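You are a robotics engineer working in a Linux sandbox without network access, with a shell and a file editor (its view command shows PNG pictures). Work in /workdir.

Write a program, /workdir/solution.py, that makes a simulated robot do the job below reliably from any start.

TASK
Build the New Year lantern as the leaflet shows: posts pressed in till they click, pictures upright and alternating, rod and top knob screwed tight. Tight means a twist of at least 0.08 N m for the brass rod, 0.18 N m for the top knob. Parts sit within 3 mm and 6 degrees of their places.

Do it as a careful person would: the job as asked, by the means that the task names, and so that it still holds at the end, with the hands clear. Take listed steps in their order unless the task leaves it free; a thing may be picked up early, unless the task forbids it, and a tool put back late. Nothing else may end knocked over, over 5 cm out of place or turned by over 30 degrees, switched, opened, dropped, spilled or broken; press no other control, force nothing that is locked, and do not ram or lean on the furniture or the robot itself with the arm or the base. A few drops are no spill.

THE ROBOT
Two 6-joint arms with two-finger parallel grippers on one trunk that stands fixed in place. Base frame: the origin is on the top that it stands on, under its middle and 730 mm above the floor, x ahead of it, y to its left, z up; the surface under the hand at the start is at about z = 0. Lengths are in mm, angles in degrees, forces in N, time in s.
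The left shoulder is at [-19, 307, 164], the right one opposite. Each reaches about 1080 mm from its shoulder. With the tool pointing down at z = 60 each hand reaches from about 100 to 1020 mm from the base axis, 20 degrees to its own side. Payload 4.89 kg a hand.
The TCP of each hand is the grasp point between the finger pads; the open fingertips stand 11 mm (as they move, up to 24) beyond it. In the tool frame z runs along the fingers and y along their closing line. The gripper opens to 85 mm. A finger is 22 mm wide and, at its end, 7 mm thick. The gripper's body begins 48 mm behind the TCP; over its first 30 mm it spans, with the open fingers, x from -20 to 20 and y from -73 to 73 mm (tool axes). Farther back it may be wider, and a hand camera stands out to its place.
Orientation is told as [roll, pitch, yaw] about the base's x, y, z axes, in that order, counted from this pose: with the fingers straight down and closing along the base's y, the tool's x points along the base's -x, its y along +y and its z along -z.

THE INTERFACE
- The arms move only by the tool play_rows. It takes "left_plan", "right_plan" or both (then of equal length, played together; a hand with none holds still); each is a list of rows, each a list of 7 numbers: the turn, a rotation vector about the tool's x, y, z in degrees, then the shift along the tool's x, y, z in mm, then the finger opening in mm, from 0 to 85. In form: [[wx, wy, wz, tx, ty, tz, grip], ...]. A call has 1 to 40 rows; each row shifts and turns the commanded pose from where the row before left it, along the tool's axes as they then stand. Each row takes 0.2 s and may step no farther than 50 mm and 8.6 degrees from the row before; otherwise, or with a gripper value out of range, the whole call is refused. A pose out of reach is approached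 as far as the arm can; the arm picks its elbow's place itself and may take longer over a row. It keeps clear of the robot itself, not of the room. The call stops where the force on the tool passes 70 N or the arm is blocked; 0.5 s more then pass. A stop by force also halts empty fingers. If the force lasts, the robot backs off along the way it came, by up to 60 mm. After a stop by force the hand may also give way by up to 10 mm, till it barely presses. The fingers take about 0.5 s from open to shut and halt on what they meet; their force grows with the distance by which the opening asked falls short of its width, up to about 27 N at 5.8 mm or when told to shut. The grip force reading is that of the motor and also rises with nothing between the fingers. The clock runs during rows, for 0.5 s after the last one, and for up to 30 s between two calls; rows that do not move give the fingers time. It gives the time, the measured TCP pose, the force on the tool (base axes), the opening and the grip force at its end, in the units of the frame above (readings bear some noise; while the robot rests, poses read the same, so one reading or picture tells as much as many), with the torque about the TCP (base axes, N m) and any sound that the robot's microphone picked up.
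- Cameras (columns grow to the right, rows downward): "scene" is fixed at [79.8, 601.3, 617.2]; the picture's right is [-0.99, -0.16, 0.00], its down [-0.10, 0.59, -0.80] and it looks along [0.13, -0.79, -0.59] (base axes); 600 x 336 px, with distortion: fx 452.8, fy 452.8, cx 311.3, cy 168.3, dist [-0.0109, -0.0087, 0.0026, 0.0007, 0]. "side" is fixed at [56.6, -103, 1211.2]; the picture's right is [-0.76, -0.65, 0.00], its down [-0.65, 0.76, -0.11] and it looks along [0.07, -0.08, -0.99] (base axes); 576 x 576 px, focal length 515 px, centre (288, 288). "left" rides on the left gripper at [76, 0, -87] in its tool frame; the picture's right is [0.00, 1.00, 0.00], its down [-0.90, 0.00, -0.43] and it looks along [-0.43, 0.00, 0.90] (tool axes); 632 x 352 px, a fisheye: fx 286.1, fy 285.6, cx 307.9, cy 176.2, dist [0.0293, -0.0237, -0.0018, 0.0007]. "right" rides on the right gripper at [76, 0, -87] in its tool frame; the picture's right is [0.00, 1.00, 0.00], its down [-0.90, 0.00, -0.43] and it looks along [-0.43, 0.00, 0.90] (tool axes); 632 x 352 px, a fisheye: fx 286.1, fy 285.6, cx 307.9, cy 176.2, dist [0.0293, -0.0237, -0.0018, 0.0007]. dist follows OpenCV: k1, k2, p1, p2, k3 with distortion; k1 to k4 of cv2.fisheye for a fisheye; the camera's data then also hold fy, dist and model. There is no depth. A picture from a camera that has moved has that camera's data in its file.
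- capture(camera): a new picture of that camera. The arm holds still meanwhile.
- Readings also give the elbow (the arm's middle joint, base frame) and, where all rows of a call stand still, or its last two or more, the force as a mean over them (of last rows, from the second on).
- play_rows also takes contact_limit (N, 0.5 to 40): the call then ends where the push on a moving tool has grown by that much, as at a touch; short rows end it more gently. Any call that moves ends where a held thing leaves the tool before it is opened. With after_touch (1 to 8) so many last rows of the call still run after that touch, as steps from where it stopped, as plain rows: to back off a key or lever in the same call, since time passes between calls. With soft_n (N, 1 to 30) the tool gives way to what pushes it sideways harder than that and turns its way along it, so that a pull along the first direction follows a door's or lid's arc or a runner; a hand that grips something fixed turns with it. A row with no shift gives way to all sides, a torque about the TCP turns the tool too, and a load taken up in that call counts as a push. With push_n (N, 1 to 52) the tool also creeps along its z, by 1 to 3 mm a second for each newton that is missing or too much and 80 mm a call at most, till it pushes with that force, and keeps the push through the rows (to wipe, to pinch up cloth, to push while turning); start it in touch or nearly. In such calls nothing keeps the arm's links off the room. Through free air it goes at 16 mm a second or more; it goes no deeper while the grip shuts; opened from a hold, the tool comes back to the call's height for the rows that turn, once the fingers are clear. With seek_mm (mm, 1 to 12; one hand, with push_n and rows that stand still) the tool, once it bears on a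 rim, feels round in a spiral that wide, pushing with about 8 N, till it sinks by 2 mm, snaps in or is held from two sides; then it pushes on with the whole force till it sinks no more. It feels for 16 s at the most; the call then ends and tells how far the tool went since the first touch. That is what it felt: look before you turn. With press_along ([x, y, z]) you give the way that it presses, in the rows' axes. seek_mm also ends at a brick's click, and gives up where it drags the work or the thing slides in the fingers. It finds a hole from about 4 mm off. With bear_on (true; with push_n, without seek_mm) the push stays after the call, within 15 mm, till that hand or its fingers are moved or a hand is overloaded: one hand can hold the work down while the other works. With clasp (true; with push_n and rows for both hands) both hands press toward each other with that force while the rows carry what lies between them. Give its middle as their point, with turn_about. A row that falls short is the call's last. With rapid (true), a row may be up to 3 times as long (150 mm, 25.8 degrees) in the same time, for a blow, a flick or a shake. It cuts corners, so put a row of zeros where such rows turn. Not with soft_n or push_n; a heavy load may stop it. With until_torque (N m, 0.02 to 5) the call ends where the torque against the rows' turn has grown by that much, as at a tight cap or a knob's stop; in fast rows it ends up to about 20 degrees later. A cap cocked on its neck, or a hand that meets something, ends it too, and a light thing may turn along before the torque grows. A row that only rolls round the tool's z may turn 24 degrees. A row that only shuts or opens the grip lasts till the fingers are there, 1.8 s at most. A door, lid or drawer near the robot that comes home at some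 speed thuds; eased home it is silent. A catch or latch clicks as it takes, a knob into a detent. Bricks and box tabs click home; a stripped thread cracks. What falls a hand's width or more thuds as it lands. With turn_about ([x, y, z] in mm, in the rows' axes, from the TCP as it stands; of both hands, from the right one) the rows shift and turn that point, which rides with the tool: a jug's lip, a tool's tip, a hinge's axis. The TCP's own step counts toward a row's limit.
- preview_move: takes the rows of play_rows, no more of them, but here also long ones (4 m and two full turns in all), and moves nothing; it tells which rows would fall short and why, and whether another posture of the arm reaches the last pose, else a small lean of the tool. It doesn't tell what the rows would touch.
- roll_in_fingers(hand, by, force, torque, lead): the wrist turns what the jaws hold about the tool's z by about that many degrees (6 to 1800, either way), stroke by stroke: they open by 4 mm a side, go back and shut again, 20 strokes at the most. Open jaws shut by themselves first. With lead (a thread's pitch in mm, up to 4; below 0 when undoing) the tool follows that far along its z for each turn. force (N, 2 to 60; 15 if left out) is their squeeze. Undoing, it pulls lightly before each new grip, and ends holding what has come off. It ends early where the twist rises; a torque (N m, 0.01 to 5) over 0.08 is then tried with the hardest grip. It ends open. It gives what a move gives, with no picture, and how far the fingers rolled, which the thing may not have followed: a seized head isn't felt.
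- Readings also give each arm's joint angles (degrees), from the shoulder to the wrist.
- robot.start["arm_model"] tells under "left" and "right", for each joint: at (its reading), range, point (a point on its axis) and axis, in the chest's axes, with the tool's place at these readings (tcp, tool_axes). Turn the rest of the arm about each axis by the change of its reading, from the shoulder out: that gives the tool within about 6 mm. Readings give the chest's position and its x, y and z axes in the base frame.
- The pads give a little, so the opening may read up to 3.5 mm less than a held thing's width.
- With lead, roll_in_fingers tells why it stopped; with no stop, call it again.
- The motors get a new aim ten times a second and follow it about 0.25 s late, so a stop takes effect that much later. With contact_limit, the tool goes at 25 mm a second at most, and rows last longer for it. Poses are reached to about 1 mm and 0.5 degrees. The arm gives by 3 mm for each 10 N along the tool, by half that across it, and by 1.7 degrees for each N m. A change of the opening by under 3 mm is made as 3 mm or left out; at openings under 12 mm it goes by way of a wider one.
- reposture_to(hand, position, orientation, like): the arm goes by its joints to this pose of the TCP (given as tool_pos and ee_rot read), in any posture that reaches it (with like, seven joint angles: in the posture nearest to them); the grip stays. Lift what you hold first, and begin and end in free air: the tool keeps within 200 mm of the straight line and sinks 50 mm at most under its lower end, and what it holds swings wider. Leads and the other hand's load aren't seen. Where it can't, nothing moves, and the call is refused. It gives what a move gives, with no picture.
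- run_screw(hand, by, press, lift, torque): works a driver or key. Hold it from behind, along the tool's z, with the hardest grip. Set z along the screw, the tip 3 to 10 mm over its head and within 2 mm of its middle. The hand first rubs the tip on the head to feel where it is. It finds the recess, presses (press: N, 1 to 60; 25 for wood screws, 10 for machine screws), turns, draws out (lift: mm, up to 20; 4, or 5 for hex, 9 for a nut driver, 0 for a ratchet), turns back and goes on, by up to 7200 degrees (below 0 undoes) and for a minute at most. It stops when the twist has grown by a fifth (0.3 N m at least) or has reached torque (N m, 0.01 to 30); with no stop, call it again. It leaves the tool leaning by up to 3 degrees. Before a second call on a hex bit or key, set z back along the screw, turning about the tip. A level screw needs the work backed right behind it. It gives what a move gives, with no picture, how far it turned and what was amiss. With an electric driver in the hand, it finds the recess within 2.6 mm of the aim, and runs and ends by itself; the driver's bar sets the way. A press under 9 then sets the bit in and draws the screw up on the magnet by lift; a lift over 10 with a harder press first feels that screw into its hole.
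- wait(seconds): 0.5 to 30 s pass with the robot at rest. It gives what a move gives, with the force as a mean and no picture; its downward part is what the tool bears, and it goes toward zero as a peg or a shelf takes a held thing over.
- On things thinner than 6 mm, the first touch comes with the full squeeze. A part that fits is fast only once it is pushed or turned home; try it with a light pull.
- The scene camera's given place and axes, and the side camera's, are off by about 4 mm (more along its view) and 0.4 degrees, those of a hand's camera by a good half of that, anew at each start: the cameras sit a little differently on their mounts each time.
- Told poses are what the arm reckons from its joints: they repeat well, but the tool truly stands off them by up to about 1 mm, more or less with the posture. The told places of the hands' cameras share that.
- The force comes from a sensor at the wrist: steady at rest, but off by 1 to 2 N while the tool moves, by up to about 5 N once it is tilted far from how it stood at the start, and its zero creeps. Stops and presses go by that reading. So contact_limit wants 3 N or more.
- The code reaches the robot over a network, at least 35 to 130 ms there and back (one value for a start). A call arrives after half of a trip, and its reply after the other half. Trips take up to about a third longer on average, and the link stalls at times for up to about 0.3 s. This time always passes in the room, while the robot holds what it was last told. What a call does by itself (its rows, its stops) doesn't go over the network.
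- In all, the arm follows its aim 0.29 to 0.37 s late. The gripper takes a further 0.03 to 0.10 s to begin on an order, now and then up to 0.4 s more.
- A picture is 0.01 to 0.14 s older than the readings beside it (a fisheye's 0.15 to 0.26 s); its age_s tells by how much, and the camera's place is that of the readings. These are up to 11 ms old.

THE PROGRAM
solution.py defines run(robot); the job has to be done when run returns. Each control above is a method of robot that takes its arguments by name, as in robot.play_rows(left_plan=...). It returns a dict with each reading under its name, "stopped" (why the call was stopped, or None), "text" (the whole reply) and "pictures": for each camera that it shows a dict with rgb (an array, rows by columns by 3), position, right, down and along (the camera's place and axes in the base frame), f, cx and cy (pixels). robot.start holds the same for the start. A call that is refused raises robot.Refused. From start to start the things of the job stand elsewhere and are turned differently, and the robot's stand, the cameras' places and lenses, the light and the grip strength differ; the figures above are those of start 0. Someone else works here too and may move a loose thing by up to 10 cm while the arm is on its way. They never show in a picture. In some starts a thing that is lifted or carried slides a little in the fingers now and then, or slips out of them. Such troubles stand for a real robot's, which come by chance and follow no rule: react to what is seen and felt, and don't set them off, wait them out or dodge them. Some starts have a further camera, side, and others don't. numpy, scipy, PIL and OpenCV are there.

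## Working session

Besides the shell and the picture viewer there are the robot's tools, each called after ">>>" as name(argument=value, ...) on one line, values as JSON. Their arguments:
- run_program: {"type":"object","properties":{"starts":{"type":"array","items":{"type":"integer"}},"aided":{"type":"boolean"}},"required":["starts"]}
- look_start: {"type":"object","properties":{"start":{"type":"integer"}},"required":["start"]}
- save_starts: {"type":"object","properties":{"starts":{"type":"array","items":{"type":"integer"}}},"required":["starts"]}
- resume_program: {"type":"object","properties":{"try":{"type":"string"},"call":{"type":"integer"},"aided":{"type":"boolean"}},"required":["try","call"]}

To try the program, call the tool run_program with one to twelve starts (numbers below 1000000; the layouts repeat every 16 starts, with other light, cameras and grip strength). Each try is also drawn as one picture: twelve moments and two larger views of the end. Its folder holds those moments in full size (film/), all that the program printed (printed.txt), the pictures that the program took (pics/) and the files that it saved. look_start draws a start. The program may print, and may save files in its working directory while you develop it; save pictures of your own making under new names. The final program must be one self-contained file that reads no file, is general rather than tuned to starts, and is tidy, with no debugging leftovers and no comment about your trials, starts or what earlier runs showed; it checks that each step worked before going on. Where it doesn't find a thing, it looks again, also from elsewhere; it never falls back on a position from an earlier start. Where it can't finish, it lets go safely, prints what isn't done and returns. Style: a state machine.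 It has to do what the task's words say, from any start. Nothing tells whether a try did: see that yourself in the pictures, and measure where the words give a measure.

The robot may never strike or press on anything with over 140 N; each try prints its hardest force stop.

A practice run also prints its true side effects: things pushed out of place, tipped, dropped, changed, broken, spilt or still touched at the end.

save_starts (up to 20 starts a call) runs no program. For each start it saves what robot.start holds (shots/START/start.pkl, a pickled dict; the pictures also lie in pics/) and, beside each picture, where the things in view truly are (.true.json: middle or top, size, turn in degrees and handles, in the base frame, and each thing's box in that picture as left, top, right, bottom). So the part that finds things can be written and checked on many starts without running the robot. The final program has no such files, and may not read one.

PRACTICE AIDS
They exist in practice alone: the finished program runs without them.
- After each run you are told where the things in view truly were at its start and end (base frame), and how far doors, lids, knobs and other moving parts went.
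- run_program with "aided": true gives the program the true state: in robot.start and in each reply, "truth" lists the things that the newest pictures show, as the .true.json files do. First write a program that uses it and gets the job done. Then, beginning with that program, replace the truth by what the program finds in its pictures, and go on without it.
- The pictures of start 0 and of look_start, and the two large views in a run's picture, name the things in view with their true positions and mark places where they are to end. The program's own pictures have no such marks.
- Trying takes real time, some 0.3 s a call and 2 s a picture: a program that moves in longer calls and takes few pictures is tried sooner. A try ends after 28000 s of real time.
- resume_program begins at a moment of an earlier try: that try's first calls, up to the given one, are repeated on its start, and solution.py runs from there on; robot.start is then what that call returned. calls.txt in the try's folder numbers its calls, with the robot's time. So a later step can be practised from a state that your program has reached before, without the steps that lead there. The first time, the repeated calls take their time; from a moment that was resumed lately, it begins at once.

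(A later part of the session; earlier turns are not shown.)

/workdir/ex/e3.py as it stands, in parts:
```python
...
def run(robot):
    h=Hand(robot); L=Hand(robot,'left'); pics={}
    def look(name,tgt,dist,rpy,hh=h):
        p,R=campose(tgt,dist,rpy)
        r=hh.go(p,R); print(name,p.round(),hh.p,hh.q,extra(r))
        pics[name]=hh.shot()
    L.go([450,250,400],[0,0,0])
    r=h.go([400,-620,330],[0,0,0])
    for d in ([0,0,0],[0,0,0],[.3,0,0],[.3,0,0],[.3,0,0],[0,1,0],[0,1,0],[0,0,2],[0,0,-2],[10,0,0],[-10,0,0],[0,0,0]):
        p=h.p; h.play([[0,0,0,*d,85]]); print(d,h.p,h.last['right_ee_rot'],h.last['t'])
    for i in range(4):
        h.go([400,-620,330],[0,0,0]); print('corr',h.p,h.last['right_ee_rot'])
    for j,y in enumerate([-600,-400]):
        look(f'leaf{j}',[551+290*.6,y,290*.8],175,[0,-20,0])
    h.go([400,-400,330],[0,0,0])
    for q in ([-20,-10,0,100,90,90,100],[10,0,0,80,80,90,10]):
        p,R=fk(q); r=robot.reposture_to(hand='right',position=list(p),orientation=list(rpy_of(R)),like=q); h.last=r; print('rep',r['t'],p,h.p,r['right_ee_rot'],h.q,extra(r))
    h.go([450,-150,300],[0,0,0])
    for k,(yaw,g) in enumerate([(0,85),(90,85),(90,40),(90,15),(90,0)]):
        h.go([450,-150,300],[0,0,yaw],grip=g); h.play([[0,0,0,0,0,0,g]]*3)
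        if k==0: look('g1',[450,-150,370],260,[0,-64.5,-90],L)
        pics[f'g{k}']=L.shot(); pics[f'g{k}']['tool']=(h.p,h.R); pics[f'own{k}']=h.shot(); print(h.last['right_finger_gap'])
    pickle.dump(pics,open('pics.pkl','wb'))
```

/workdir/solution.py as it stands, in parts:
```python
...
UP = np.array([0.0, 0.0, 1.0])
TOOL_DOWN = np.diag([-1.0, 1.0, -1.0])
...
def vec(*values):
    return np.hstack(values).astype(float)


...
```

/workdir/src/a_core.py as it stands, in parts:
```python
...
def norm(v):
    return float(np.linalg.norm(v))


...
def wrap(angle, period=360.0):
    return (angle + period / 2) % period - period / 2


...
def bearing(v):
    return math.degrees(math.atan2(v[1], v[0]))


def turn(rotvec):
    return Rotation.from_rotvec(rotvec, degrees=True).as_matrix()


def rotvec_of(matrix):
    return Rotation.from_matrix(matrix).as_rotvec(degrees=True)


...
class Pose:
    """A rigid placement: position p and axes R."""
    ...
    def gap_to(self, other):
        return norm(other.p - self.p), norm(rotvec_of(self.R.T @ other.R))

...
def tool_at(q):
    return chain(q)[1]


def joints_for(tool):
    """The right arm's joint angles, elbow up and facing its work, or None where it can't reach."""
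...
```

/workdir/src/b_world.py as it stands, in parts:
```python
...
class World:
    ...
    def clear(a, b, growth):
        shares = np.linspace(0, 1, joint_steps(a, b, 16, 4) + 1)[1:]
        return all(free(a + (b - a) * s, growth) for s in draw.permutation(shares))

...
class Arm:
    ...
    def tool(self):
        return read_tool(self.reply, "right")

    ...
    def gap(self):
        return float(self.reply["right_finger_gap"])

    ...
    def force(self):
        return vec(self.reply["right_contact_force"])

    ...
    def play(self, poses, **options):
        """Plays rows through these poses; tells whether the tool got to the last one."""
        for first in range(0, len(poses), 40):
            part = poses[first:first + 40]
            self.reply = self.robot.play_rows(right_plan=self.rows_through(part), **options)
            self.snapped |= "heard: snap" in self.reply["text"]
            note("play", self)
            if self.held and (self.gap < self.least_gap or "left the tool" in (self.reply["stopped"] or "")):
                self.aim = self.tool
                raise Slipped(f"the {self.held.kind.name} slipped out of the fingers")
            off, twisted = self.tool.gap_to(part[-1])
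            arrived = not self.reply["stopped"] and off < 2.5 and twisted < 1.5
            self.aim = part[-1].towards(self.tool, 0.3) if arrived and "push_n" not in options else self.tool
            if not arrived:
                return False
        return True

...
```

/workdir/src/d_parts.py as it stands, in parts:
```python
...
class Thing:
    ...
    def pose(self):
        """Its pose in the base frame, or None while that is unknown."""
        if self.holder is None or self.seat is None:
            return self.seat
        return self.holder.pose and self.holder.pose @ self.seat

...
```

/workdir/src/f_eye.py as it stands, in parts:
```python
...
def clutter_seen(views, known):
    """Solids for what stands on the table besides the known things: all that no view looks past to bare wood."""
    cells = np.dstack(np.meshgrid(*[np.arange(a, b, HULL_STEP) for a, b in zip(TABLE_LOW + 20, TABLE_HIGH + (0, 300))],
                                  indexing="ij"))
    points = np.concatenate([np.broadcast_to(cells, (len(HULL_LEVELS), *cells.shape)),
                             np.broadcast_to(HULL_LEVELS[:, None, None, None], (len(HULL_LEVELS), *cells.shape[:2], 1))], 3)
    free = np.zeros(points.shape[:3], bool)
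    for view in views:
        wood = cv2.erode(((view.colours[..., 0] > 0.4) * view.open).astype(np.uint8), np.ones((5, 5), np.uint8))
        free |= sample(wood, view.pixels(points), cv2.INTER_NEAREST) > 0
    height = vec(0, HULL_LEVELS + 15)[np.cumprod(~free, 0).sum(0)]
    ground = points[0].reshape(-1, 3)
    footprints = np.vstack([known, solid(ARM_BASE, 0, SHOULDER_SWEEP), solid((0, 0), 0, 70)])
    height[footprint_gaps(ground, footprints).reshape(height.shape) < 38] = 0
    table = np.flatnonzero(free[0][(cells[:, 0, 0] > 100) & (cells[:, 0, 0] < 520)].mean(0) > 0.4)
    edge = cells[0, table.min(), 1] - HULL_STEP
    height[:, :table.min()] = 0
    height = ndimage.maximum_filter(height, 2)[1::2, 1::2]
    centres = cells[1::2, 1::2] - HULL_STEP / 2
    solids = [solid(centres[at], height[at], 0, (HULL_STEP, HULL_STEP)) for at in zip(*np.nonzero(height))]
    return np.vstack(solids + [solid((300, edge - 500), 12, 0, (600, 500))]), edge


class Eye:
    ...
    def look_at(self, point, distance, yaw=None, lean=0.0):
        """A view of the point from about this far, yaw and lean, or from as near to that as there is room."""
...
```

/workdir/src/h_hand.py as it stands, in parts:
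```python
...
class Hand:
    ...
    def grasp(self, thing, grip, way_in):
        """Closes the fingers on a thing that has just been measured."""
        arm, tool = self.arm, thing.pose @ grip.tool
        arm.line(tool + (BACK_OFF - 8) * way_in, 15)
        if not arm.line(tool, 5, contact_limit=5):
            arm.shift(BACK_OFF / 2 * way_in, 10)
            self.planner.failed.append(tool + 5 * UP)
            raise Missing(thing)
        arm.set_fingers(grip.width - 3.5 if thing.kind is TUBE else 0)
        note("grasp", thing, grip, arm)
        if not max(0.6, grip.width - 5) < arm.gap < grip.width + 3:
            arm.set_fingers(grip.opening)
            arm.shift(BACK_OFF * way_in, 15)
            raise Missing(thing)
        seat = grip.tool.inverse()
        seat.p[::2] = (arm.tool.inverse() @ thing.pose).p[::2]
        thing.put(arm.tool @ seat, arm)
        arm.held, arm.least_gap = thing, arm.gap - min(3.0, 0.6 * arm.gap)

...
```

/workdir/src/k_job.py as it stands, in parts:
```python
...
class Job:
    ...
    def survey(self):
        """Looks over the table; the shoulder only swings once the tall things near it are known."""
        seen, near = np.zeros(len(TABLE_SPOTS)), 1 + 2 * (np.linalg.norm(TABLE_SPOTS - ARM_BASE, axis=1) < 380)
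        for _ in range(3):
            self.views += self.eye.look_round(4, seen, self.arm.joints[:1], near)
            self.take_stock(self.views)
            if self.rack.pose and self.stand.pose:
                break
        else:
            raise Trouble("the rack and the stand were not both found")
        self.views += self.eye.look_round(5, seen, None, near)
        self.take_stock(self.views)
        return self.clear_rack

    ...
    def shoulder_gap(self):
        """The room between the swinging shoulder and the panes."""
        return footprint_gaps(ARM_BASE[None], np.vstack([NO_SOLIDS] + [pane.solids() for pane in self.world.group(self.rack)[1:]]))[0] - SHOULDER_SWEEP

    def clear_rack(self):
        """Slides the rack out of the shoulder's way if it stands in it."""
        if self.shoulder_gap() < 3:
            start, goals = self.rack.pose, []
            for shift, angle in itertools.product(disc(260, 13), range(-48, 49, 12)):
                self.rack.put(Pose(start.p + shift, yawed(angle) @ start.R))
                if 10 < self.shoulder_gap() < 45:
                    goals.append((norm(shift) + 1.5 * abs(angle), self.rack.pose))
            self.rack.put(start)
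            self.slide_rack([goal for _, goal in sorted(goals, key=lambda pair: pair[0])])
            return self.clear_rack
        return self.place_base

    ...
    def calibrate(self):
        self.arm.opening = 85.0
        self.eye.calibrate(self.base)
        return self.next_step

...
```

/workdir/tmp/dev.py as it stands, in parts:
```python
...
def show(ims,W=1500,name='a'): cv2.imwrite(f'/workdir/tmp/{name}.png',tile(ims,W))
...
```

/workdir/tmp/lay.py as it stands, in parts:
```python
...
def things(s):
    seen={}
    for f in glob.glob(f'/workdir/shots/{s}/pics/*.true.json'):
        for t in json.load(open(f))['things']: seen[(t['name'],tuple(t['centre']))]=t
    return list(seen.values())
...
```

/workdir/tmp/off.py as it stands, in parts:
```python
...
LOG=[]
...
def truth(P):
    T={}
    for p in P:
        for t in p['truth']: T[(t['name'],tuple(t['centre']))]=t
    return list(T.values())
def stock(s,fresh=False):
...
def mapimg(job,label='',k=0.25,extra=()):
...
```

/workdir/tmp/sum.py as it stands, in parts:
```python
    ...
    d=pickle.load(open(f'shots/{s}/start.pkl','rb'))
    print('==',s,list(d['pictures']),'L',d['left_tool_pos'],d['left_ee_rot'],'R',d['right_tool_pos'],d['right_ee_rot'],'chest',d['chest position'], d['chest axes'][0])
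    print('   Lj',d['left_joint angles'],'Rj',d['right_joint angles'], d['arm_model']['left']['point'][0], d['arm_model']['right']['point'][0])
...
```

```bash
cd /workdir && cat tmp/off.py && cat tmp/dev.py && cat tmp/sv2.py && cat mk3.sh pr.sh && ls ex runs | head -100 | tr '\n' ' '
```

```text
__name__='x'
exec(open('/workdir/tmp/sv2.py').read())
import time
LOG=[]
def note(*a): LOG.append(a)
class FR:
    def __init__(s,st,P):
        s.start=pickle.load(open(f'/workdir/shots/{st}/start.pkl','rb')); p=P[-1]; s.start['right_joint angles']=list(p['q']); s.start['left_joint angles']=list(p['ql'])
def mkview(p):
    v=View(p,Pose(*p['tool']),85,CAMERA_MOUNT); v.hide(np.vstack([MAST,arm_bulk(p['q']),arm_bulk(p['ql'])*(1,-1,1,1)])); return v
def truth(P):
    T={}
    for p in P:
        for t in p['truth']: T[(t['name'],tuple(t['centre']))]=t
    return list(T.values())
def stock(s,fresh=False):
    import os
    P=survey(s); job=Job(FR(s,P)); job.world.fixed=np.vstack([MAST,left_arm_balls(P[-1]['ql'])]); f=f'/workdir/tmp/stock{s}.pkl'
    if fresh or not os.path.exists(f):
        job.take_stock([mkview(p) for p in P]); pickle.dump(([(t.seat.p,t.seat.R) if t.seat else None for t in job.world.things],job.world.clutter,job.table_edge),open(f,'wb'))
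    else:
        seats,job.world.clutter,job.table_edge=pickle.load(open(f,'rb'))
        for t,q in zip(job.world.things,seats): t.seat=q and Pose(*q)
    return job,P
def mapimg(job,label='',k=0.25,extra=()):
    im=np.full((220,400,3),255,np.uint8); px=lambda x,y:(int((420-y)*k),int((780-x)*k))
    def dr(sol,col,fill):
        for x,y,c,s_,hx,hy,r,lo,hi in sol:
            if r>0: cv2.circle(im,px(x,y),max(1,int(r*k)),col(hi),fill)
            else:
                pts=np.array([px(x+a*hx*c-b*hy*s_,y+a*hx*s_+b*hy*c) for a,b in ((1,1),(1,-1),(-1,-1),(-1,1))])
                cv2.fillPoly(im,[pts],col(hi)) if fill<0 else cv2.polylines(im,[pts],True,col(hi))
    dr(job.world.clutter,lambda h:(int(max(0,230-h*.7)),)*3,-1); dr(job.world.known(),lambda h:(0,0,200) if h>80 else (200,80,0),1)
    for e in extra: dr(e,lambda h:(0,170,0),1)
    cv2.circle(im,px(60,-420),int(222*k),(0,160,255)); cv2.circle(im,px(60,-420),int(84*k),(0,160,255),-1); cv2.putText(im,label,(3,14),0,0.5,(0,0,255),2); cv2.rectangle(im,(0,0),(399,219),(0,0,0)); return im
import pickle,sys
import glob
for f in sorted(glob.glob('/workdir/src/[a-z]_*.py')): exec(compile(open(f).read(),f,'exec'))
def load(path):
    P=pickle.load(open(path,'rb')); return {k:View(p,Pose(*p['tool'])) for k,p in P.items()}
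def plane_img(v,c,ex,ey,xr,yr,res,grid=10,gam=0.7,label=''):
    gx=np.arange(xr[0],xr[1],res); gy=np.arange(yr[1],yr[0],-res)
    Q=vec(c)+gx[None,:,None]*ex+gy[:,None,None]*ey; uv=v.pixels(Q).astype(np.float32)
    im=cv2.remap(v.rgb,uv[...,0],uv[...,1],cv2.INTER_CUBIC)[...,::-1]; im=(255*(im/255.)**gam).astype(np.uint8).copy()
    if grid:
      for x in range(int(math.ceil(xr[0]/grid))*grid,xr[1],grid):
        for y in range(int(math.ceil(yr[0]/grid))*grid,yr[1],grid):
            cv2.circle(im,(int(round((x-xr[0])/res)),int(round((yr[1]-y)/res))),1 if x==0 or y==0 else 0,(255,255,0),-1)
    cv2.putText(im,label,(3,14),0,0.5,(255,255,255)); return im
def profile(v,xy,xr,zr,res,**k):
    d=unit(vec(xy[:2],0)-vec(v.camera.p[:2],0)); return plane_img(v,vec(xy[:2],0),np.cross(d,UP),UP,xr,zr,res,**k)
def top(v,xy,z,h,res,**k): return plane_img(v,vec(xy[:2],z),vec(0,-1,0),vec(1,0,0),(-h,h),(-h,h),res,**k)
def tile(ims,W=1500):
    rows=[[]]
    for i in ims:
        if sum(j.shape[1] for j in rows[-1])+i.shape[1]>W: rows.append([])
        rows[-1].append(i)
    out=[]
    for r in rows:
        H=max(i.shape[0] for i in r); r=np.hstack([np.pad(i,((0,H-i.shape[0]),(0,0),(0,0))) for i in r]); out.append(r)
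    W=max(r.shape[1] for r in out)
    return np.vstack([np.pad(r,((0,0),(0,W-r.shape[1]),(0,0))) for r in out])
def show(ims,W=1500,name='a'): cv2.imwrite(f'/workdir/tmp/{name}.png',tile(ims,W))
def draw(v,shape,pose,scale=3,pad=25,gam=.6,label=''):
    o=moved(pose,shape(pose.inverse()(v.camera.p))); px=v.pixels(o[:,:3]); ok=v.shows(px)
    H,W=v.rgb.shape[:2]
    lo=np.clip(px.min(0)-pad,0,[W-20,H-20]).astype(int); hi=np.clip(px.max(0)+pad,lo+20,[W,H]).astype(int)
    im=cv2.resize(v.rgb[lo[1]:hi[1],lo[0]:hi[0],::-1],None,fx=scale,fy=scale,interpolation=cv2.INTER_CUBIC); im=(255*(im/255.)**gam).astype(np.uint8)
    for p,k in zip(px,ok): cv2.circle(im,tuple(np.round((p-lo+.5)*scale-.5).astype(int).tolist()),1 if scale>2 else 0,(0,255,0) if k else (255,0,255),-1)
    cv2.putText(im,label,(3,14),0,0.5,(255,255,255)); return im
exec(open('/workdir/tmp/dev.py').read())
import glob
def survey(s): return pickle.load(open(sorted(glob.glob(f'/workdir/runs/*_start{s}/survey.pkl'))[-1],'rb'))
if __name__=='__main__':
  ims=[]
  for s in range(16):
    P=survey(s)
    # median orthomosaic
    st=[]
    gx=np.arange(400,-1200,-4.); gy=np.arange(760,-120,-4.)
    Q=np.stack(np.broadcast_arrays(gy[:,None],gx[None,:],5.),-1)
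    for p in P:
        if p['hand']!='right': continue
        v=View(p,Pose(*p['tool'])); v.hide(np.vstack([PEDESTAL,arm_balls(chain(p['q'])[0])[:-5]]))
        uv=v.pixels(Q); im=sample(v.rgb,uv).astype(float); im[~v.shows(uv)]=np.nan; st.append(im)
    m=np.nan_to_num(np.nanmedian(st,0)).astype(np.uint8)[...,::-1].copy(); cv2.putText(m,str(s),(3,14),0,0.5,(255,255,255)); ims.append(m)
  show(ims,1600)
#!/bin/bash
cat src/[a-z]_*.py $@ > solution.py
#!/bin/bash
d=$(ls -d runs/* | tail -1); [ -n "$1" ] && d=$(ls -d runs/$1* | tail -1)
sed -E "s/stopped in row ([0-9]*) .right hand.: the force on the tool changed by as much as was asked; the commanded pose now lies on the row.s line, as far along as the tool got/LIM\\1/g" $d/printed.txt | cut -c1-${2:-260}; echo $d; tail -1 $d/calls.txt
ex: common.py e1.py e2.py e3.py e4.py e5.py e6.py e7.py m1.py m2.py m3.py m4.py m5.py m6.py m7.py m8.py s1.py  runs: 002_start2 004_start11 005_start2 006_start11 006_start12 006_start6 007_start2 008_start2 009_start2 010_start2 011_start2 012_start2 013_start2 014_start2 015_start2 016_start2 017_start2 018_start2 019_start2 020_start2 021_start2 021_start3 022_start18 022_start2 022_start34 022_start50 023_start0 023_start4 024_start0 024_start4 025_start1 025_start10 025_start11 025_start12 025_start13 025_start2 025_start3 025_start5 025_start6 025_start7 025_start8 025_start9 026_start14 026_start15 
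```

```bash
cd /workdir && python - <<'E'
import re
p='src/f_eye.py'; s=open(p).read()
s=s.replace("""    height[:, :table.min()] = 0
""","""    height[:, :table.min() + 3] = 0
    labels, _ = ndimage.label(height)
    height[np.bincount(labels.ravel())[labels] < 4] = 0
""")
open(p,'w').write(s)
E
cat > tmp/p1.py <<'E'
exec(open('/workdir/tmp/off.py').read())
ims=[]
for s in map(int,sys.argv[1:]):
    t=time.time(); job,P=stock(s,True); print(s,round(time.time()-t,1),round(job.shoulder_gap()),job.table_edge,len(job.world.clutter),flush=True)
E
(python tmp/p1.py 0 1 2 3 4 5 6 7 > tmp/o1.txt 2>&1 &  python tmp/p1.py 8 9 10 11 12 13 14 15 > tmp/o2.txt 2>&1; wait); cat tmp/o1.txt tmp/o2.txt
cat > tmp/p2.py <<'E'
exec(open('/workdir/tmp/off.py').read())
show([mapimg(stock(s)[0],str(s)) for s in range(16)],1600)
E
python tmp/p2.py
```

```text
0 13.5 238 -690.0 174
1 13.0 -79 -870.0 220
2 12.5 21 -990.0 236
3 12.1 -2 -950.0 248
4 12.0 23 -890.0 212
5 11.9 -64 -1030.0 262
6 12.7 -49 -990.0 248
7 12.5 254 -690.0 151
8 13.4 -57 -890.0 219
9 13.1 45 -890.0 214
10 12.4 -104 -1150.0 288
11 12.0 -114 -1090.0 258
12 12.0 -14 -930.0 250
13 11.9 -47 -970.0 254
14 12.4 -41 -990.0 252
15 12.8 -74 -990.0 251
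```

View /workdir/tmp/a.png

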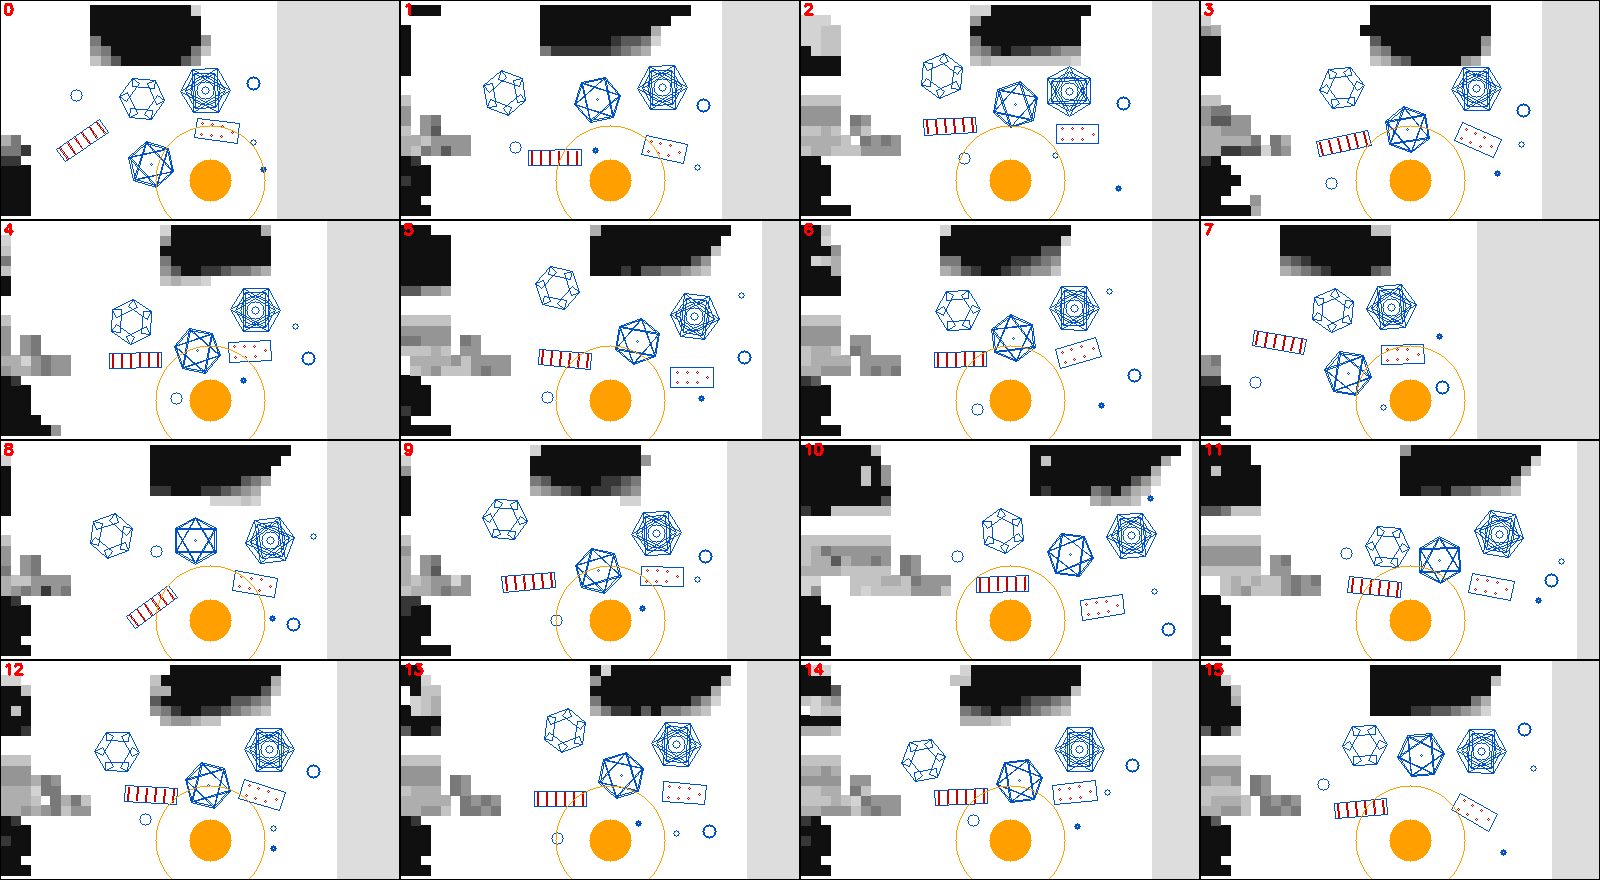

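```bash
cd /workdir && cat > tmp/mock.py <<'E'
exec(open('/workdir/tmp/off.py').read())
import traceback
class Mock:
    def __init__(s,job,q,ql):
        s.job=job; s.q=vec(q); s.tool=tool_at(s.q); s.ql=ql; s.gap=85.; s.t=0; s.calls=0; s.start=job.arm.robot.start; s.width=0; s.worst=vec(99,99,99)
    def reply(s,stopped=None,text=''):
        e=Rotation.from_matrix(s.tool.R@TOOL_DOWN).as_euler('xyz',degrees=True)
        return {'right_tool_pos':s.tool.p,'right_ee_rot':e,'right_joint angles':s.q,'left_joint angles':s.ql,'right_finger_gap':s.gap,'right_contact_force':[0,0,0],'stopped':stopped,'text':text,'t':s.t}
    def play_rows(s,right_plan,**o):
        s.calls+=1; s.t+=0.5
        for r in right_plan:
            assert norm(r[:3])<=8.6 and norm(r[3:6])<=50,r
            s.tool=s.tool@Pose(r[3:6],turn(r[:3])); s.t+=0.2; q=joints_for(s.tool)
            if q is None: print('   !! unreachable',np.round(s.tool.p))
            else: s.q=q
            s.gap=max(r[6],s.width)
        return s.reply(text='heard: snap' if 'contact_limit' in o else '')
    def roll_in_fingers(s,**k):
        s.gap=s.width+8; s.tool=s.tool-8*UP; s.q=joints_for(s.tool); return s.reply('the twist rose to the torque asked for')
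def mock(s,verbose=False,until=None):
    job,P=stock(s); m=Mock(job,P[-1]['q'],P[-1]['ql']); job.arm.robot=m; job.arm.reply=m.reply(); job.arm.aim=job.arm.tool
    job.eye.snap=lambda *a:None
    job.eye.measure=lambda *a,**k:True
    def cal(base):
        start=job.arm.tool.R[:,0]
        for turned, distance, lean in ((0, 190, 0), (80, 300, 0), (160, 190, -20), (240, 190, 0), (240, 230, -55),(300, 200, 25), (40, 230, -50)):
            job.eye.look_at(base.pose((0, 0, BASE_TOP)), distance, bearing(-start) + turned, lean)
    job.eye.calibrate=cal
    g0=job.hand.grasp; l0=job.hand.let_go
    def grasp(thing,grip,way): m.width=grip.width; g0(thing,grip,way)
    def let_go(*a): m.width=0; l0(*a)
    job.hand.grasp=grasp; job.hand.let_go=let_go
    state=job.clear_rack; t0=time.process_time(); out=[]; LOG.clear(); base0=job.base.pose; rack0=job.rack.pose
    try:
        n=0
        while state and n<200:
            n+=1; t=time.process_time(); name=state.__name__; state=state(); dt=time.process_time()-t
            if name=='next_step' and state.__name__=='fetch':
                g=job.part.pose@job.move.grip.tool; out.append(f'{job.part.kind.name[:4]}:{job.move.merit:.2f}')
            if name=='restand': out.append(f'RESTAND {job.part.kind.name}')
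            if name=='clear_rack' and state.__name__=='clear_rack': out.append(f'slide{np.round(job.rack.pose.gap_to(rack0))}')
            if name=='place_base': out.append(f'base{np.round(job.base.pose.gap_to(base0))}'); img=mapimg(job,str(s))
            if dt>8: out.append(f'({name} {dt:.0f}s)')
            if until and len(job.built)>=until: break
    except Trouble as e:
        out.append(f'TROUBLE in {name}: {e}')
        if verbose: traceback.print_exc()
    print(s,f'cpu {time.process_time()-t0:.0f} robot {m.t:.0f} calls {m.calls}',' '.join(out),flush=True)
    return job,(img if 'img' in dir() else mapimg(job,str(s)))
if sys.argv[1:] and sys.argv[0].endswith('mock.py'):
    for s in map(int,sys.argv[1:]): cv2.imwrite(f'/workdir/tmp/map{s}.png',mock(s)[1])
E
export OMP_NUM_THREADS=1 OPENBLAS_NUM_THREADS=1
(timeout 560 python tmp/mock.py 2 0 1 3 4 5 6 7 > tmp/o1.txt 2>&1 &  timeout 560 python tmp/mock.py 8 9 10 11 12 13 14 15 > tmp/o2.txt 2>&1; wait); cat tmp/o1.txt tmp/o2.txt
```

```text
2 cpu 51 robot 610 calls 229 base[65.  0.] (place_base 24s) rod:0.86 ligh:1.18 shad:1.15 post:1.25 post:1.29 post:1.24 post:1.27 post:1.25 post:1.20 crow:1.15 blos:1.28 blos:1.24 blos:1.20 bamb:1.25 bamb:1.24 bamb:1.22 roof:1.30 jade:1.25 top :1.30
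   !! unreachable [ 369. -573.   29.]
   !! unreachable [ 369. -573.   27.]
   !! unreachable [ 369. -573.   26.]
   !! unreachable [ 369. -573.   26.]
   !! unreachable [ 369. -573.   26.]
   !! unreachable [ 369. -573.   26.]
   !! unreachable [ 369. -573.   29.]
0 cpu 49 robot 797 calls 263 base[586. 120.] (place_base 20s) RESTAND rod rod:0.49 ligh:1.01 shad:1.21 post:1.25 post:0.97 post:1.23 post:1.23 post:1.00 post:1.22 crow:1.14 blos:1.24 blos:1.21 blos:1.20 bamb:1.28 bamb:1.23 bamb:1.22 roof:1.30 jade:1.24 RESTAND top knob top :1.30
1 cpu 3 robot 0 calls 0 TROUBLE in clear_rack: no way to slide the rack
3 cpu 3 robot 0 calls 0 TROUBLE in clear_rack: no way to slide the rack
4 cpu 160 robot 10 calls 5 TROUBLE in place_base: no clear way for the arm
5 cpu 4 robot 0 calls 0 TROUBLE in clear_rack: no way to slide the rack
6 cpu 4 robot 0 calls 0 TROUBLE in clear_rack: no way to slide the rack
7 cpu 29 robot 116 calls 39 base[517. 120.] (place_base 22s) RESTAND rod rod:0.99 ligh:0.89 TROUBLE in fetch: no clear way for the arm
8 cpu 3 robot 0 calls 0 TROUBLE in clear_rack: no way to slide the rack
9 cpu 30 robot 130 calls 44 base[163. 120.] (place_base 23s) rod:1.18 ligh:1.28 shad:1.29 TROUBLE in bring: no clear way for the arm
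10 cpu 2 robot 0 calls 0 TROUBLE in clear_rack: no way to slide the rack
11 cpu 2 robot 0 calls 0 TROUBLE in clear_rack: no way to slide the rack
12 cpu 59 robot 673 calls 251 slide[29.  0.] base[164. 120.] (place_base 26s) rod:1.30 ligh:1.26 shad:1.09 post:1.25 post:1.24 post:1.30 post:1.23 post:1.29 post:1.26 crow:1.14 blos:1.27 blos:1.26 blos:1.24 bamb:1.28 bamb:1.27 bamb:1.23 roof:1.30 jade:1.24 RESTAND top knob top :1.30
13 cpu 3 robot 0 calls 0 TROUBLE in clear_rack: no way to slide the rack
14 cpu 142 robot 19 calls 8 slide[41. 12.] TROUBLE in place_base: no clear way for the arm
15 cpu 3 robot 0 calls 0 TROUBLE in clear_rack: no way to slide the rack
```

```bash
cd /workdir && ls runs/020_start2 runs/020_start2/pics | head -40 | tr '\n' ' '; head -8 runs/020_start2/calls.txt; df -h . | tail -1; du -sh runs; python - <<'E'
exec(open('/workdir/tmp/off.py').read())
for t in truth(survey(2)): print(t)
E
```

```text
runs/020_start2: calls.txt film film.png pics pics.pkl printed.txt solution.py  runs/020_start2/pics: 310_right.json 310_right.png 313_right.json 313_right.png 315_right.json 315_right.png 320_right.json 320_right.png 323_right.json 323_right.png 329_right.json 329_right.png 332_right.json 332_right.png 335_right.json 335_right.png 336_right.json 336_right.png 339_right.json 339_right.png 341_right.json 341_right.png 346_right.json 346_right.png 354_right.json 354_right.png 356_right.json 356_right.png 358_right.json 358_right.png 1 2.2 s reposture_to
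2 6.7 s play_rows
3 6.8 s capture
4 11.4 s play_rows
5 11.4 s capture
6 13.4 s play_rows
7 13.5 s capture
8 17.6 s play_rows
/dev/vda        252G  2.4G   79G   3% /
780M	runs
{'name': 'lantern base', 'centre': [359.0, -442.0, 19.0], 'size': [188.0, 163.0, 37.0], 'yaw': -12.0, 'tilt': 0, 'foot_top_z': [0.0, 37.0]}
{'name': 'light ring', 'centre': [366.0, -871.0, 10.0], 'size': [58.0, 58.0, 20.0], 'yaw': 89.0, 'tilt': 0, 'foot_top_z': [0.0, 20.0]}
{'name': 'shade tube', 'centre': [145.0, -237.0, 35.0], 'size': [55.0, 55.0, 70.0], 'yaw': 46.0, 'tilt': 0, 'foot_top_z': [0.0, 70.0]}
{'name': 'lantern crown', 'centre': [475.0, -148.0, 5.0], 'size': [180.0, 156.0, 10.0], 'yaw': -7.0, 'tilt': 0, 'foot_top_z': [0.0, 10.0]}
{'name': 'blossom pane', 'centre': [271.0, -91.0, 69.0], 'size': [52.0, 4.0, 126.0], 'yaw': 3.0, 'tilt': 0, 'foot_top_z': [6.0, 132.0]}
{'name': 'blossom pane', 'centre': [273.0, -127.0, 69.0], 'size': [52.0, 4.0, 126.0], 'yaw': 3.0, 'tilt': 0, 'foot_top_z': [6.0, 132.0]}
{'name': 'blossom pane', 'centre': [274.0, -162.0, 69.0], 'size': [52.0, 4.0, 126.0], 'yaw': 3.0, 'tilt': 0, 'foot_top_z': [6.0, 132.0]}
{'name': 'bamboo pane', 'centre': [276.0, -198.0, 69.0], 'size': [52.0, 4.0, 126.0], 'yaw': 3.0, 'tilt': 0, 'foot_top_z': [6.0, 132.0]}
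{'name': 'bamboo pane', 'centre': [277.0, -234.0, 69.0], 'size': [52.0, 4.0, 126.0], 'yaw': 3.0, 'tilt': 0, 'foot_top_z': [6.0, 132.0]}
{'name': 'bamboo pane', 'centre': [279.0, -270.0, 69.0], 'size': [52.0, 4.0, 126.0], 'yaw': 3.0, 'tilt': 0, 'foot_top_z': [6.0, 132.0]}
{'name': 'lantern roof', 'centre': [415.0, -657.0, 28.0], 'size': [213.0, 186.0, 56.0], 'yaw': -180.0, 'tilt': 0, 'foot_top_z': [0.0, 56.0]}
{'name': 'jade ring', 'centre': [159.0, -602.0, 5.0], 'size': [30.0, 30.0, 10.0], 'yaw': -76.0, 'tilt': 0, 'foot_top_z': [0.0, 10.0]}
{'name': 'brass rod', 'centre': [243.0, -752.0, 92.0], 'size': [14.0, 14.0, 175.0], 'yaw': 180.0, 'tilt': 0, 'foot_top_z': [5.0, 180.0]}
{'name': 'lantern post', 'centre': [222.0, -630.0, 69.0], 'size': [14.0, 14.0, 117.0], 'yaw': 180.0, 'tilt': 0, 'foot_top_z': [10.0, 127.0]}
{'name': 'lantern post', 'centre': [222.0, -670.0, 69.0], 'size': [14.0, 14.0, 117.0], 'yaw': 180.0, 'tilt': 0, 'foot_top_z': [10.0, 127.0]}
{'name': 'lantern post', 'centre': [221.0, -710.0, 69.0], 'size': [14.0, 14.0, 117.0], 'yaw': 180.0, 'tilt': 0, 'foot_top_z': [10.0, 127.0]}
```

```bash
cd /workdir && cat > ex/dbg.py <<'E'


# ======== debugging hooks
import pickle, time, traceback, sys
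np.set_printoptions(precision=1, suppress=True, linewidth=200)
D = dict(calls=0, truth=[], t=0, n=0, job=None)
NAMES = {'base': 'lantern base', 'crown': 'lantern crown', 'roof': 'lantern roof', 'rod': 'brass rod', 'post': 'lantern post'}
class Spy:
    def __init__(s, robot): s._r = robot; s.start = robot.start; s.Refused = robot.Refused
    def __getattr__(s, name):
        f = getattr(s._r, name)
        def g(**k):
            r = f(**k); D['calls'] += 1; D['t'] = r.get('t', D['t'])
            if name == 'capture': D['truth'] = r.get('truth', []); D['pic'] = D['calls']
            return r
        return g
def dump(job):
    W = job.world; ix = lambda h: None if h is None else 'arm' if h is job.arm else W.things.index(h)
    return dict(things=[(ix(t.holder), t.seat and (t.seat.p, t.seat.R)) for t in W.things], tool=(job.arm.tool.p, job.arm.tool.R), q=job.arm.joints,
                mount=(job.eye.mount.p, job.eye.mount.R), clutter=W.clutter, fixed=W.fixed, edge=job.table_edge, built=[W.things.index(t) for t in job.built],
                home=job.rack_home and (job.rack_home.p, job.rack_home.R), gap=job.arm.gap, opening=job.arm.opening, calls=D['calls'], truth=D['truth'])
def say(*a): print(f"[{D['calls']} {D['t']:.0f}s]", *a)
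def off_truth(thing, pose):
    c = pose((0, 0, thing.kind.height / 2)); T = [t for t in D['truth'] if t['name'] == NAMES.get(thing.kind.name, thing.kind.name)]
    if not T: return ''
    t = min(T, key=lambda t: norm(vec(t['centre']) - c)); per = 360 / thing.kind.fold if thing.kind.fold else 0
    return f"err {c - t['centre']} yaw {wrap(pose.yaw - t['yaw'], per) if per else 0:.0f} tilt {pose.tilt:.1f}/{t['tilt']}"
REC = []
def note(tag, *a):
    if tag == 'play':
        r = a[0].reply
        if r['stopped']: say('  stop:', r['stopped'][:110].replace('the force on the tool changed by as much as was asked', 'LIM').split('; the comm')[0], 'F', a[0].force, 'p', a[0].tool.p)
        if 'heard' in r['text']: say('  ', r['text'][r['text'].index('heard'):][:40].split('\n')[0])
    elif tag == 'measure':
        thing, pose, on_edges, tone, views, shape, found = a
        say(f"  see {thing.kind.name} {'ok' if found else 'NO'} q {on_edges:.2f} tone {tone if tone is None else round(tone, 2)} moved {pose.p - thing.pose.p} {wrap(pose.yaw - thing.pose.yaw):.1f}", off_truth(thing, pose))
        REC.append(dict(dump(D['job']), thing=D['job'].world.things.index(thing), pose=(pose.p, pose.R), q_edges=on_edges, tone=tone, pic=D['pic'], state=D['state']))
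    elif tag == 'calibrate': say('  calibrate q %.2f' % a[2], 'mount', a[3].p, np.round(rotvec_of(a[3].R) * 10) , off_truth(a[0], a[1]))
    elif tag == 'grasp': say('  grasp', a[0].kind.name, 'gap', a[2].gap, 'F', a[2].force, 'off', a[2].tool.p - a[2].aim.p)
    elif tag == 'lower': say('  lower', a[0].tool.p - a[1].p, 'F', a[0].force)
    elif tag == 'screw': say('  screw', a[0].reply['stopped'], a[0].tool.p, a[0].reply['text'][:160].replace('\n', ' '))
    elif tag == 'stock': D.setdefault('stock', {})[a[0].kind.name] = f"{a[0].kind.name[:5]} {a[1].p[0]:.0f},{a[1].p[1]:.0f} {a[2]:.2f}"
    elif tag == 'site': say('  site', a[0], round(a[1], 2))
    elif tag == 'move':
        t = a[0].pose @ a[1].grip.tool; g = a[1].goal @ a[1].grip.tool
        say('  move', a[0].kind.name, a[0].pose.p, 'z', np.round(t.R[:, 2] * 10), 'to', a[1].goal.p, 'z', np.round(g.R[:, 2] * 10), 'merit %.2f' % a[1].merit)
    elif tag == 'check': say('  check', a[0].kind.name, a[1], '%.1f' % a[2])
    elif tag == 'state':
        D['job'], D['state'] = a[0], a[1].__name__
        if D.get('stock'): say('  stock', '; '.join(D.pop('stock').values()))
        say(D['state'], f'cpu {time.process_time():.0f}')
        REC.append(dict(dump(a[0]), state=D['state'], thing=None))
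    elif tag not in ('rehearse',): say('  ' + tag, *a)
_run = run
def run(robot):
    try: _run(Spy(robot))
    except Exception: traceback.print_exc(file=sys.stdout)
    finally: pickle.dump(REC, open('rec.pkl', 'wb'))
E
./mk3.sh ex/dbg.py
```

```text
(no output)
```

>>> run_program(starts=[2], aided=true)

```text
start 2: the program ran to its end; ended at 197 s after 67 calls; force stops 0; side effects: none; picture: runs/027_start2/film.png
truly, at the start (base frame, mm): lantern base middle [359.0, -442.0, 19.0], turned -12.0 degrees; light ring middle [366.0, -871.0, 10.0], turned 89.0 degrees; shade tube middle [145.0, -237.0, 35.0], turned 46.0 degrees; lantern crown middle [475.0, -148.0, 5.0], turned -7.0 degrees; blossom pane middle [271.0, -91.0, 69.0], turned 3.0 degrees; blossom pane middle [273.0, -127.0, 69.0], turned 3.0 degrees; blossom pane middle [274.0, -162.0, 69.0], turned 3.0 degrees; bamboo pane middle [276.0, -198.0, 69.0], turned 3.0 degrees; bamboo pane middle [277.0, -234.0, 69.0], turned 3.0 degrees; bamboo pane middle [279.0, -270.0, 69.0], turned 3.0 degrees; lantern roof middle [415.0, -657.0, 28.0], turned -180.0 degrees; jade ring middle [159.0, -602.0, 5.0], turned -76.0 degrees; brass rod middle [243.0, -752.0, 92.0], turned 180.0 degrees; lantern post middle [222.0, -630.0, 69.0], turned 180.0 degrees; lantern post middle [222.0, -670.0, 69.0], turned 180.0 degrees; lantern post middle [221.0, -710.0, 69.0], turned 180.0 degrees
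truly, at the end (base frame, mm): lantern base middle [421.0, -468.0, 19.0], turned -12.0 degrees; light ring middle [366.0, -871.0, 10.0], turned 89.0 degrees; shade tube middle [145.0, -237.0, 35.0], turned 46.0 degrees; lantern crown middle [475.0, -148.0, 5.0], turned -7.0 degrees; blossom pane middle [271.0, -91.0, 69.0], turned 3.0 degrees; blossom pane middle [273.0, -127.0, 69.0], turned 3.0 degrees; blossom pane middle [274.0, -162.0, 69.0], turned 3.0 degrees; bamboo pane middle [276.0, -198.0, 69.0], turned 3.0 degrees; bamboo pane middle [277.0, -234.0, 69.0], turned 3.0 degrees; bamboo pane middle [279.0, -270.0, 69.0], turned 3.0 degrees; lantern roof middle [415.0, -657.0, 28.0], turned -180.0 degrees; jade ring middle [159.0, -602.0, 5.0], turned -76.0 degrees; brass rod middle [146.0, -443.0, 7.0], turned 7.0 degrees; lantern post middle [222.0, -630.0, 69.0], turned 180.0 degrees; lantern post middle [222.0, -670.0, 69.0], turned 180.0 degrees; lantern post middle [221.0, -710.0, 69.0], turned 180.0 degrees
] [ 1. -1.  5.] err [ 0.   0.1 -0.5] yaw -0 tilt 0.0/0
[52 146s] next_step cpu 60
[52 146s]   move rod [ 243.7 -753.1    5. ] z [  0.   0. -10.] to [ 421.  -467.9   34. ] z [  0.   0. -10.] merit 0.86
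[52 146s] fetch cpu 61
[54 151s]   see stand ok q 0.53 tone None moved [-0.2  1.   0. ] -0.7 
[54 151s]   see rod ok q 0.84 tone 0.97 moved [ 9.6 -0.3  0. ] -0.0 err [ 4.1 -0.5  0.3] yaw 0 tilt 3.4/0
[57 157s]   grasp rod gap 14.1 F [-0.4  0.1  0.5] off [-0.1 -0.3 -0.1]
[58 159s] bring cpu 61
[60 165s]   see rod ok q 0.88 tone 0.91 moved [-2.4  1.2 -2.8] 0.0 err [-2.1  1.1 -2.8] yaw 0 tilt 2.2/3
[60 165s]   see base ok q 0.95 tone 0.93 moved [-0.6  0.6  0. ] -0.1 err [-0.6  0.8 -0.5] yaw -0 tilt 0.0/0
[61 167s] fit cpu 61
[62 169s]   stop: stopped in row 7 (right hand): LIM F [0.  0.2 0.8] p [ 427.1 -470.7  179.5]
[62 169s]   lower [-0.3  0.3  0.1] F [0.  0.2 0.8]
[63 188s]   screw the grip shut on nothing [ 426.7 -470.3  175.9] t: 187.8 left_tool_pos: [47.5, 260.0, 689.6] left_ee_rot: [-0.1, -0.1, -28.1] left_contact_force: [-0.6, -0.5, -0.7] left_mean force: [-0.33, -0.73, -0.63] left
[64 190s]   screw the jaws are shut, and hold nothing [ 426.7 -470.3  175.9] t: 190.1 left_tool_pos: [47.5, 260.0, 689.6] left_ee_rot: [-0.1, -0.1, -28.1] left_contact_force: [-0.2, -0.6, -0.4] left_mean force: [-0.33, -0.73, -0.63] left
[65 192s]   screw the jaws are shut, and hold nothing [ 426.7 -470.3  175.9] t: 192.2 left_tool_pos: [47.5, 260.0, 689.6] left_ee_rot: [-0.1, -0.1, -28.1] left_contact_force: [-0.5, -0.5, -0.6] left_mean force: [-0.37, -0.74, -0.61] left
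[66 194s]   screw the jaws are shut, and hold nothing [ 426.7 -470.3  175.9] t: 194.4 left_tool_pos: [47.5, 260.0, 689.6] left_ee_rot: [-0.1, -0.1, -28.1] left_contact_force: [-0.5, -0.8, -0.5] left_mean force: [-0.34, -0.76, -0.62] left
[67 197s]   screw the jaws are shut, and hold nothing [ 426.7 -470.3  175.9] t: 196.6 left_tool_pos: [47.5, 260.0, 689.6] left_ee_rot: [-0.1, -0.1, -28.1] left_contact_force: [-0.2, -0.8, -0.5] left_mean force: [-0.31, -0.79, -0.62] left
Traceback (most recent call last):
  File "solution.py", line 1850, in run
    try: _run(Spy(robot))
         ~~~~^^^^^^^^^^^^
  File "solution.py", line 1794, in run
    state = state()
  File "solution.py", line 1752, in fit
    hand.screw(TIGHT[part.kind])
    ~~~~~~~~~~^^^^^^^^^^^^^^^^^^
  File "solution.py", line 1446, in screw
    raise Trouble(f"the {thing.kind.name} does not come tight")
<run_path>.Trouble: the rod does not come tight
```

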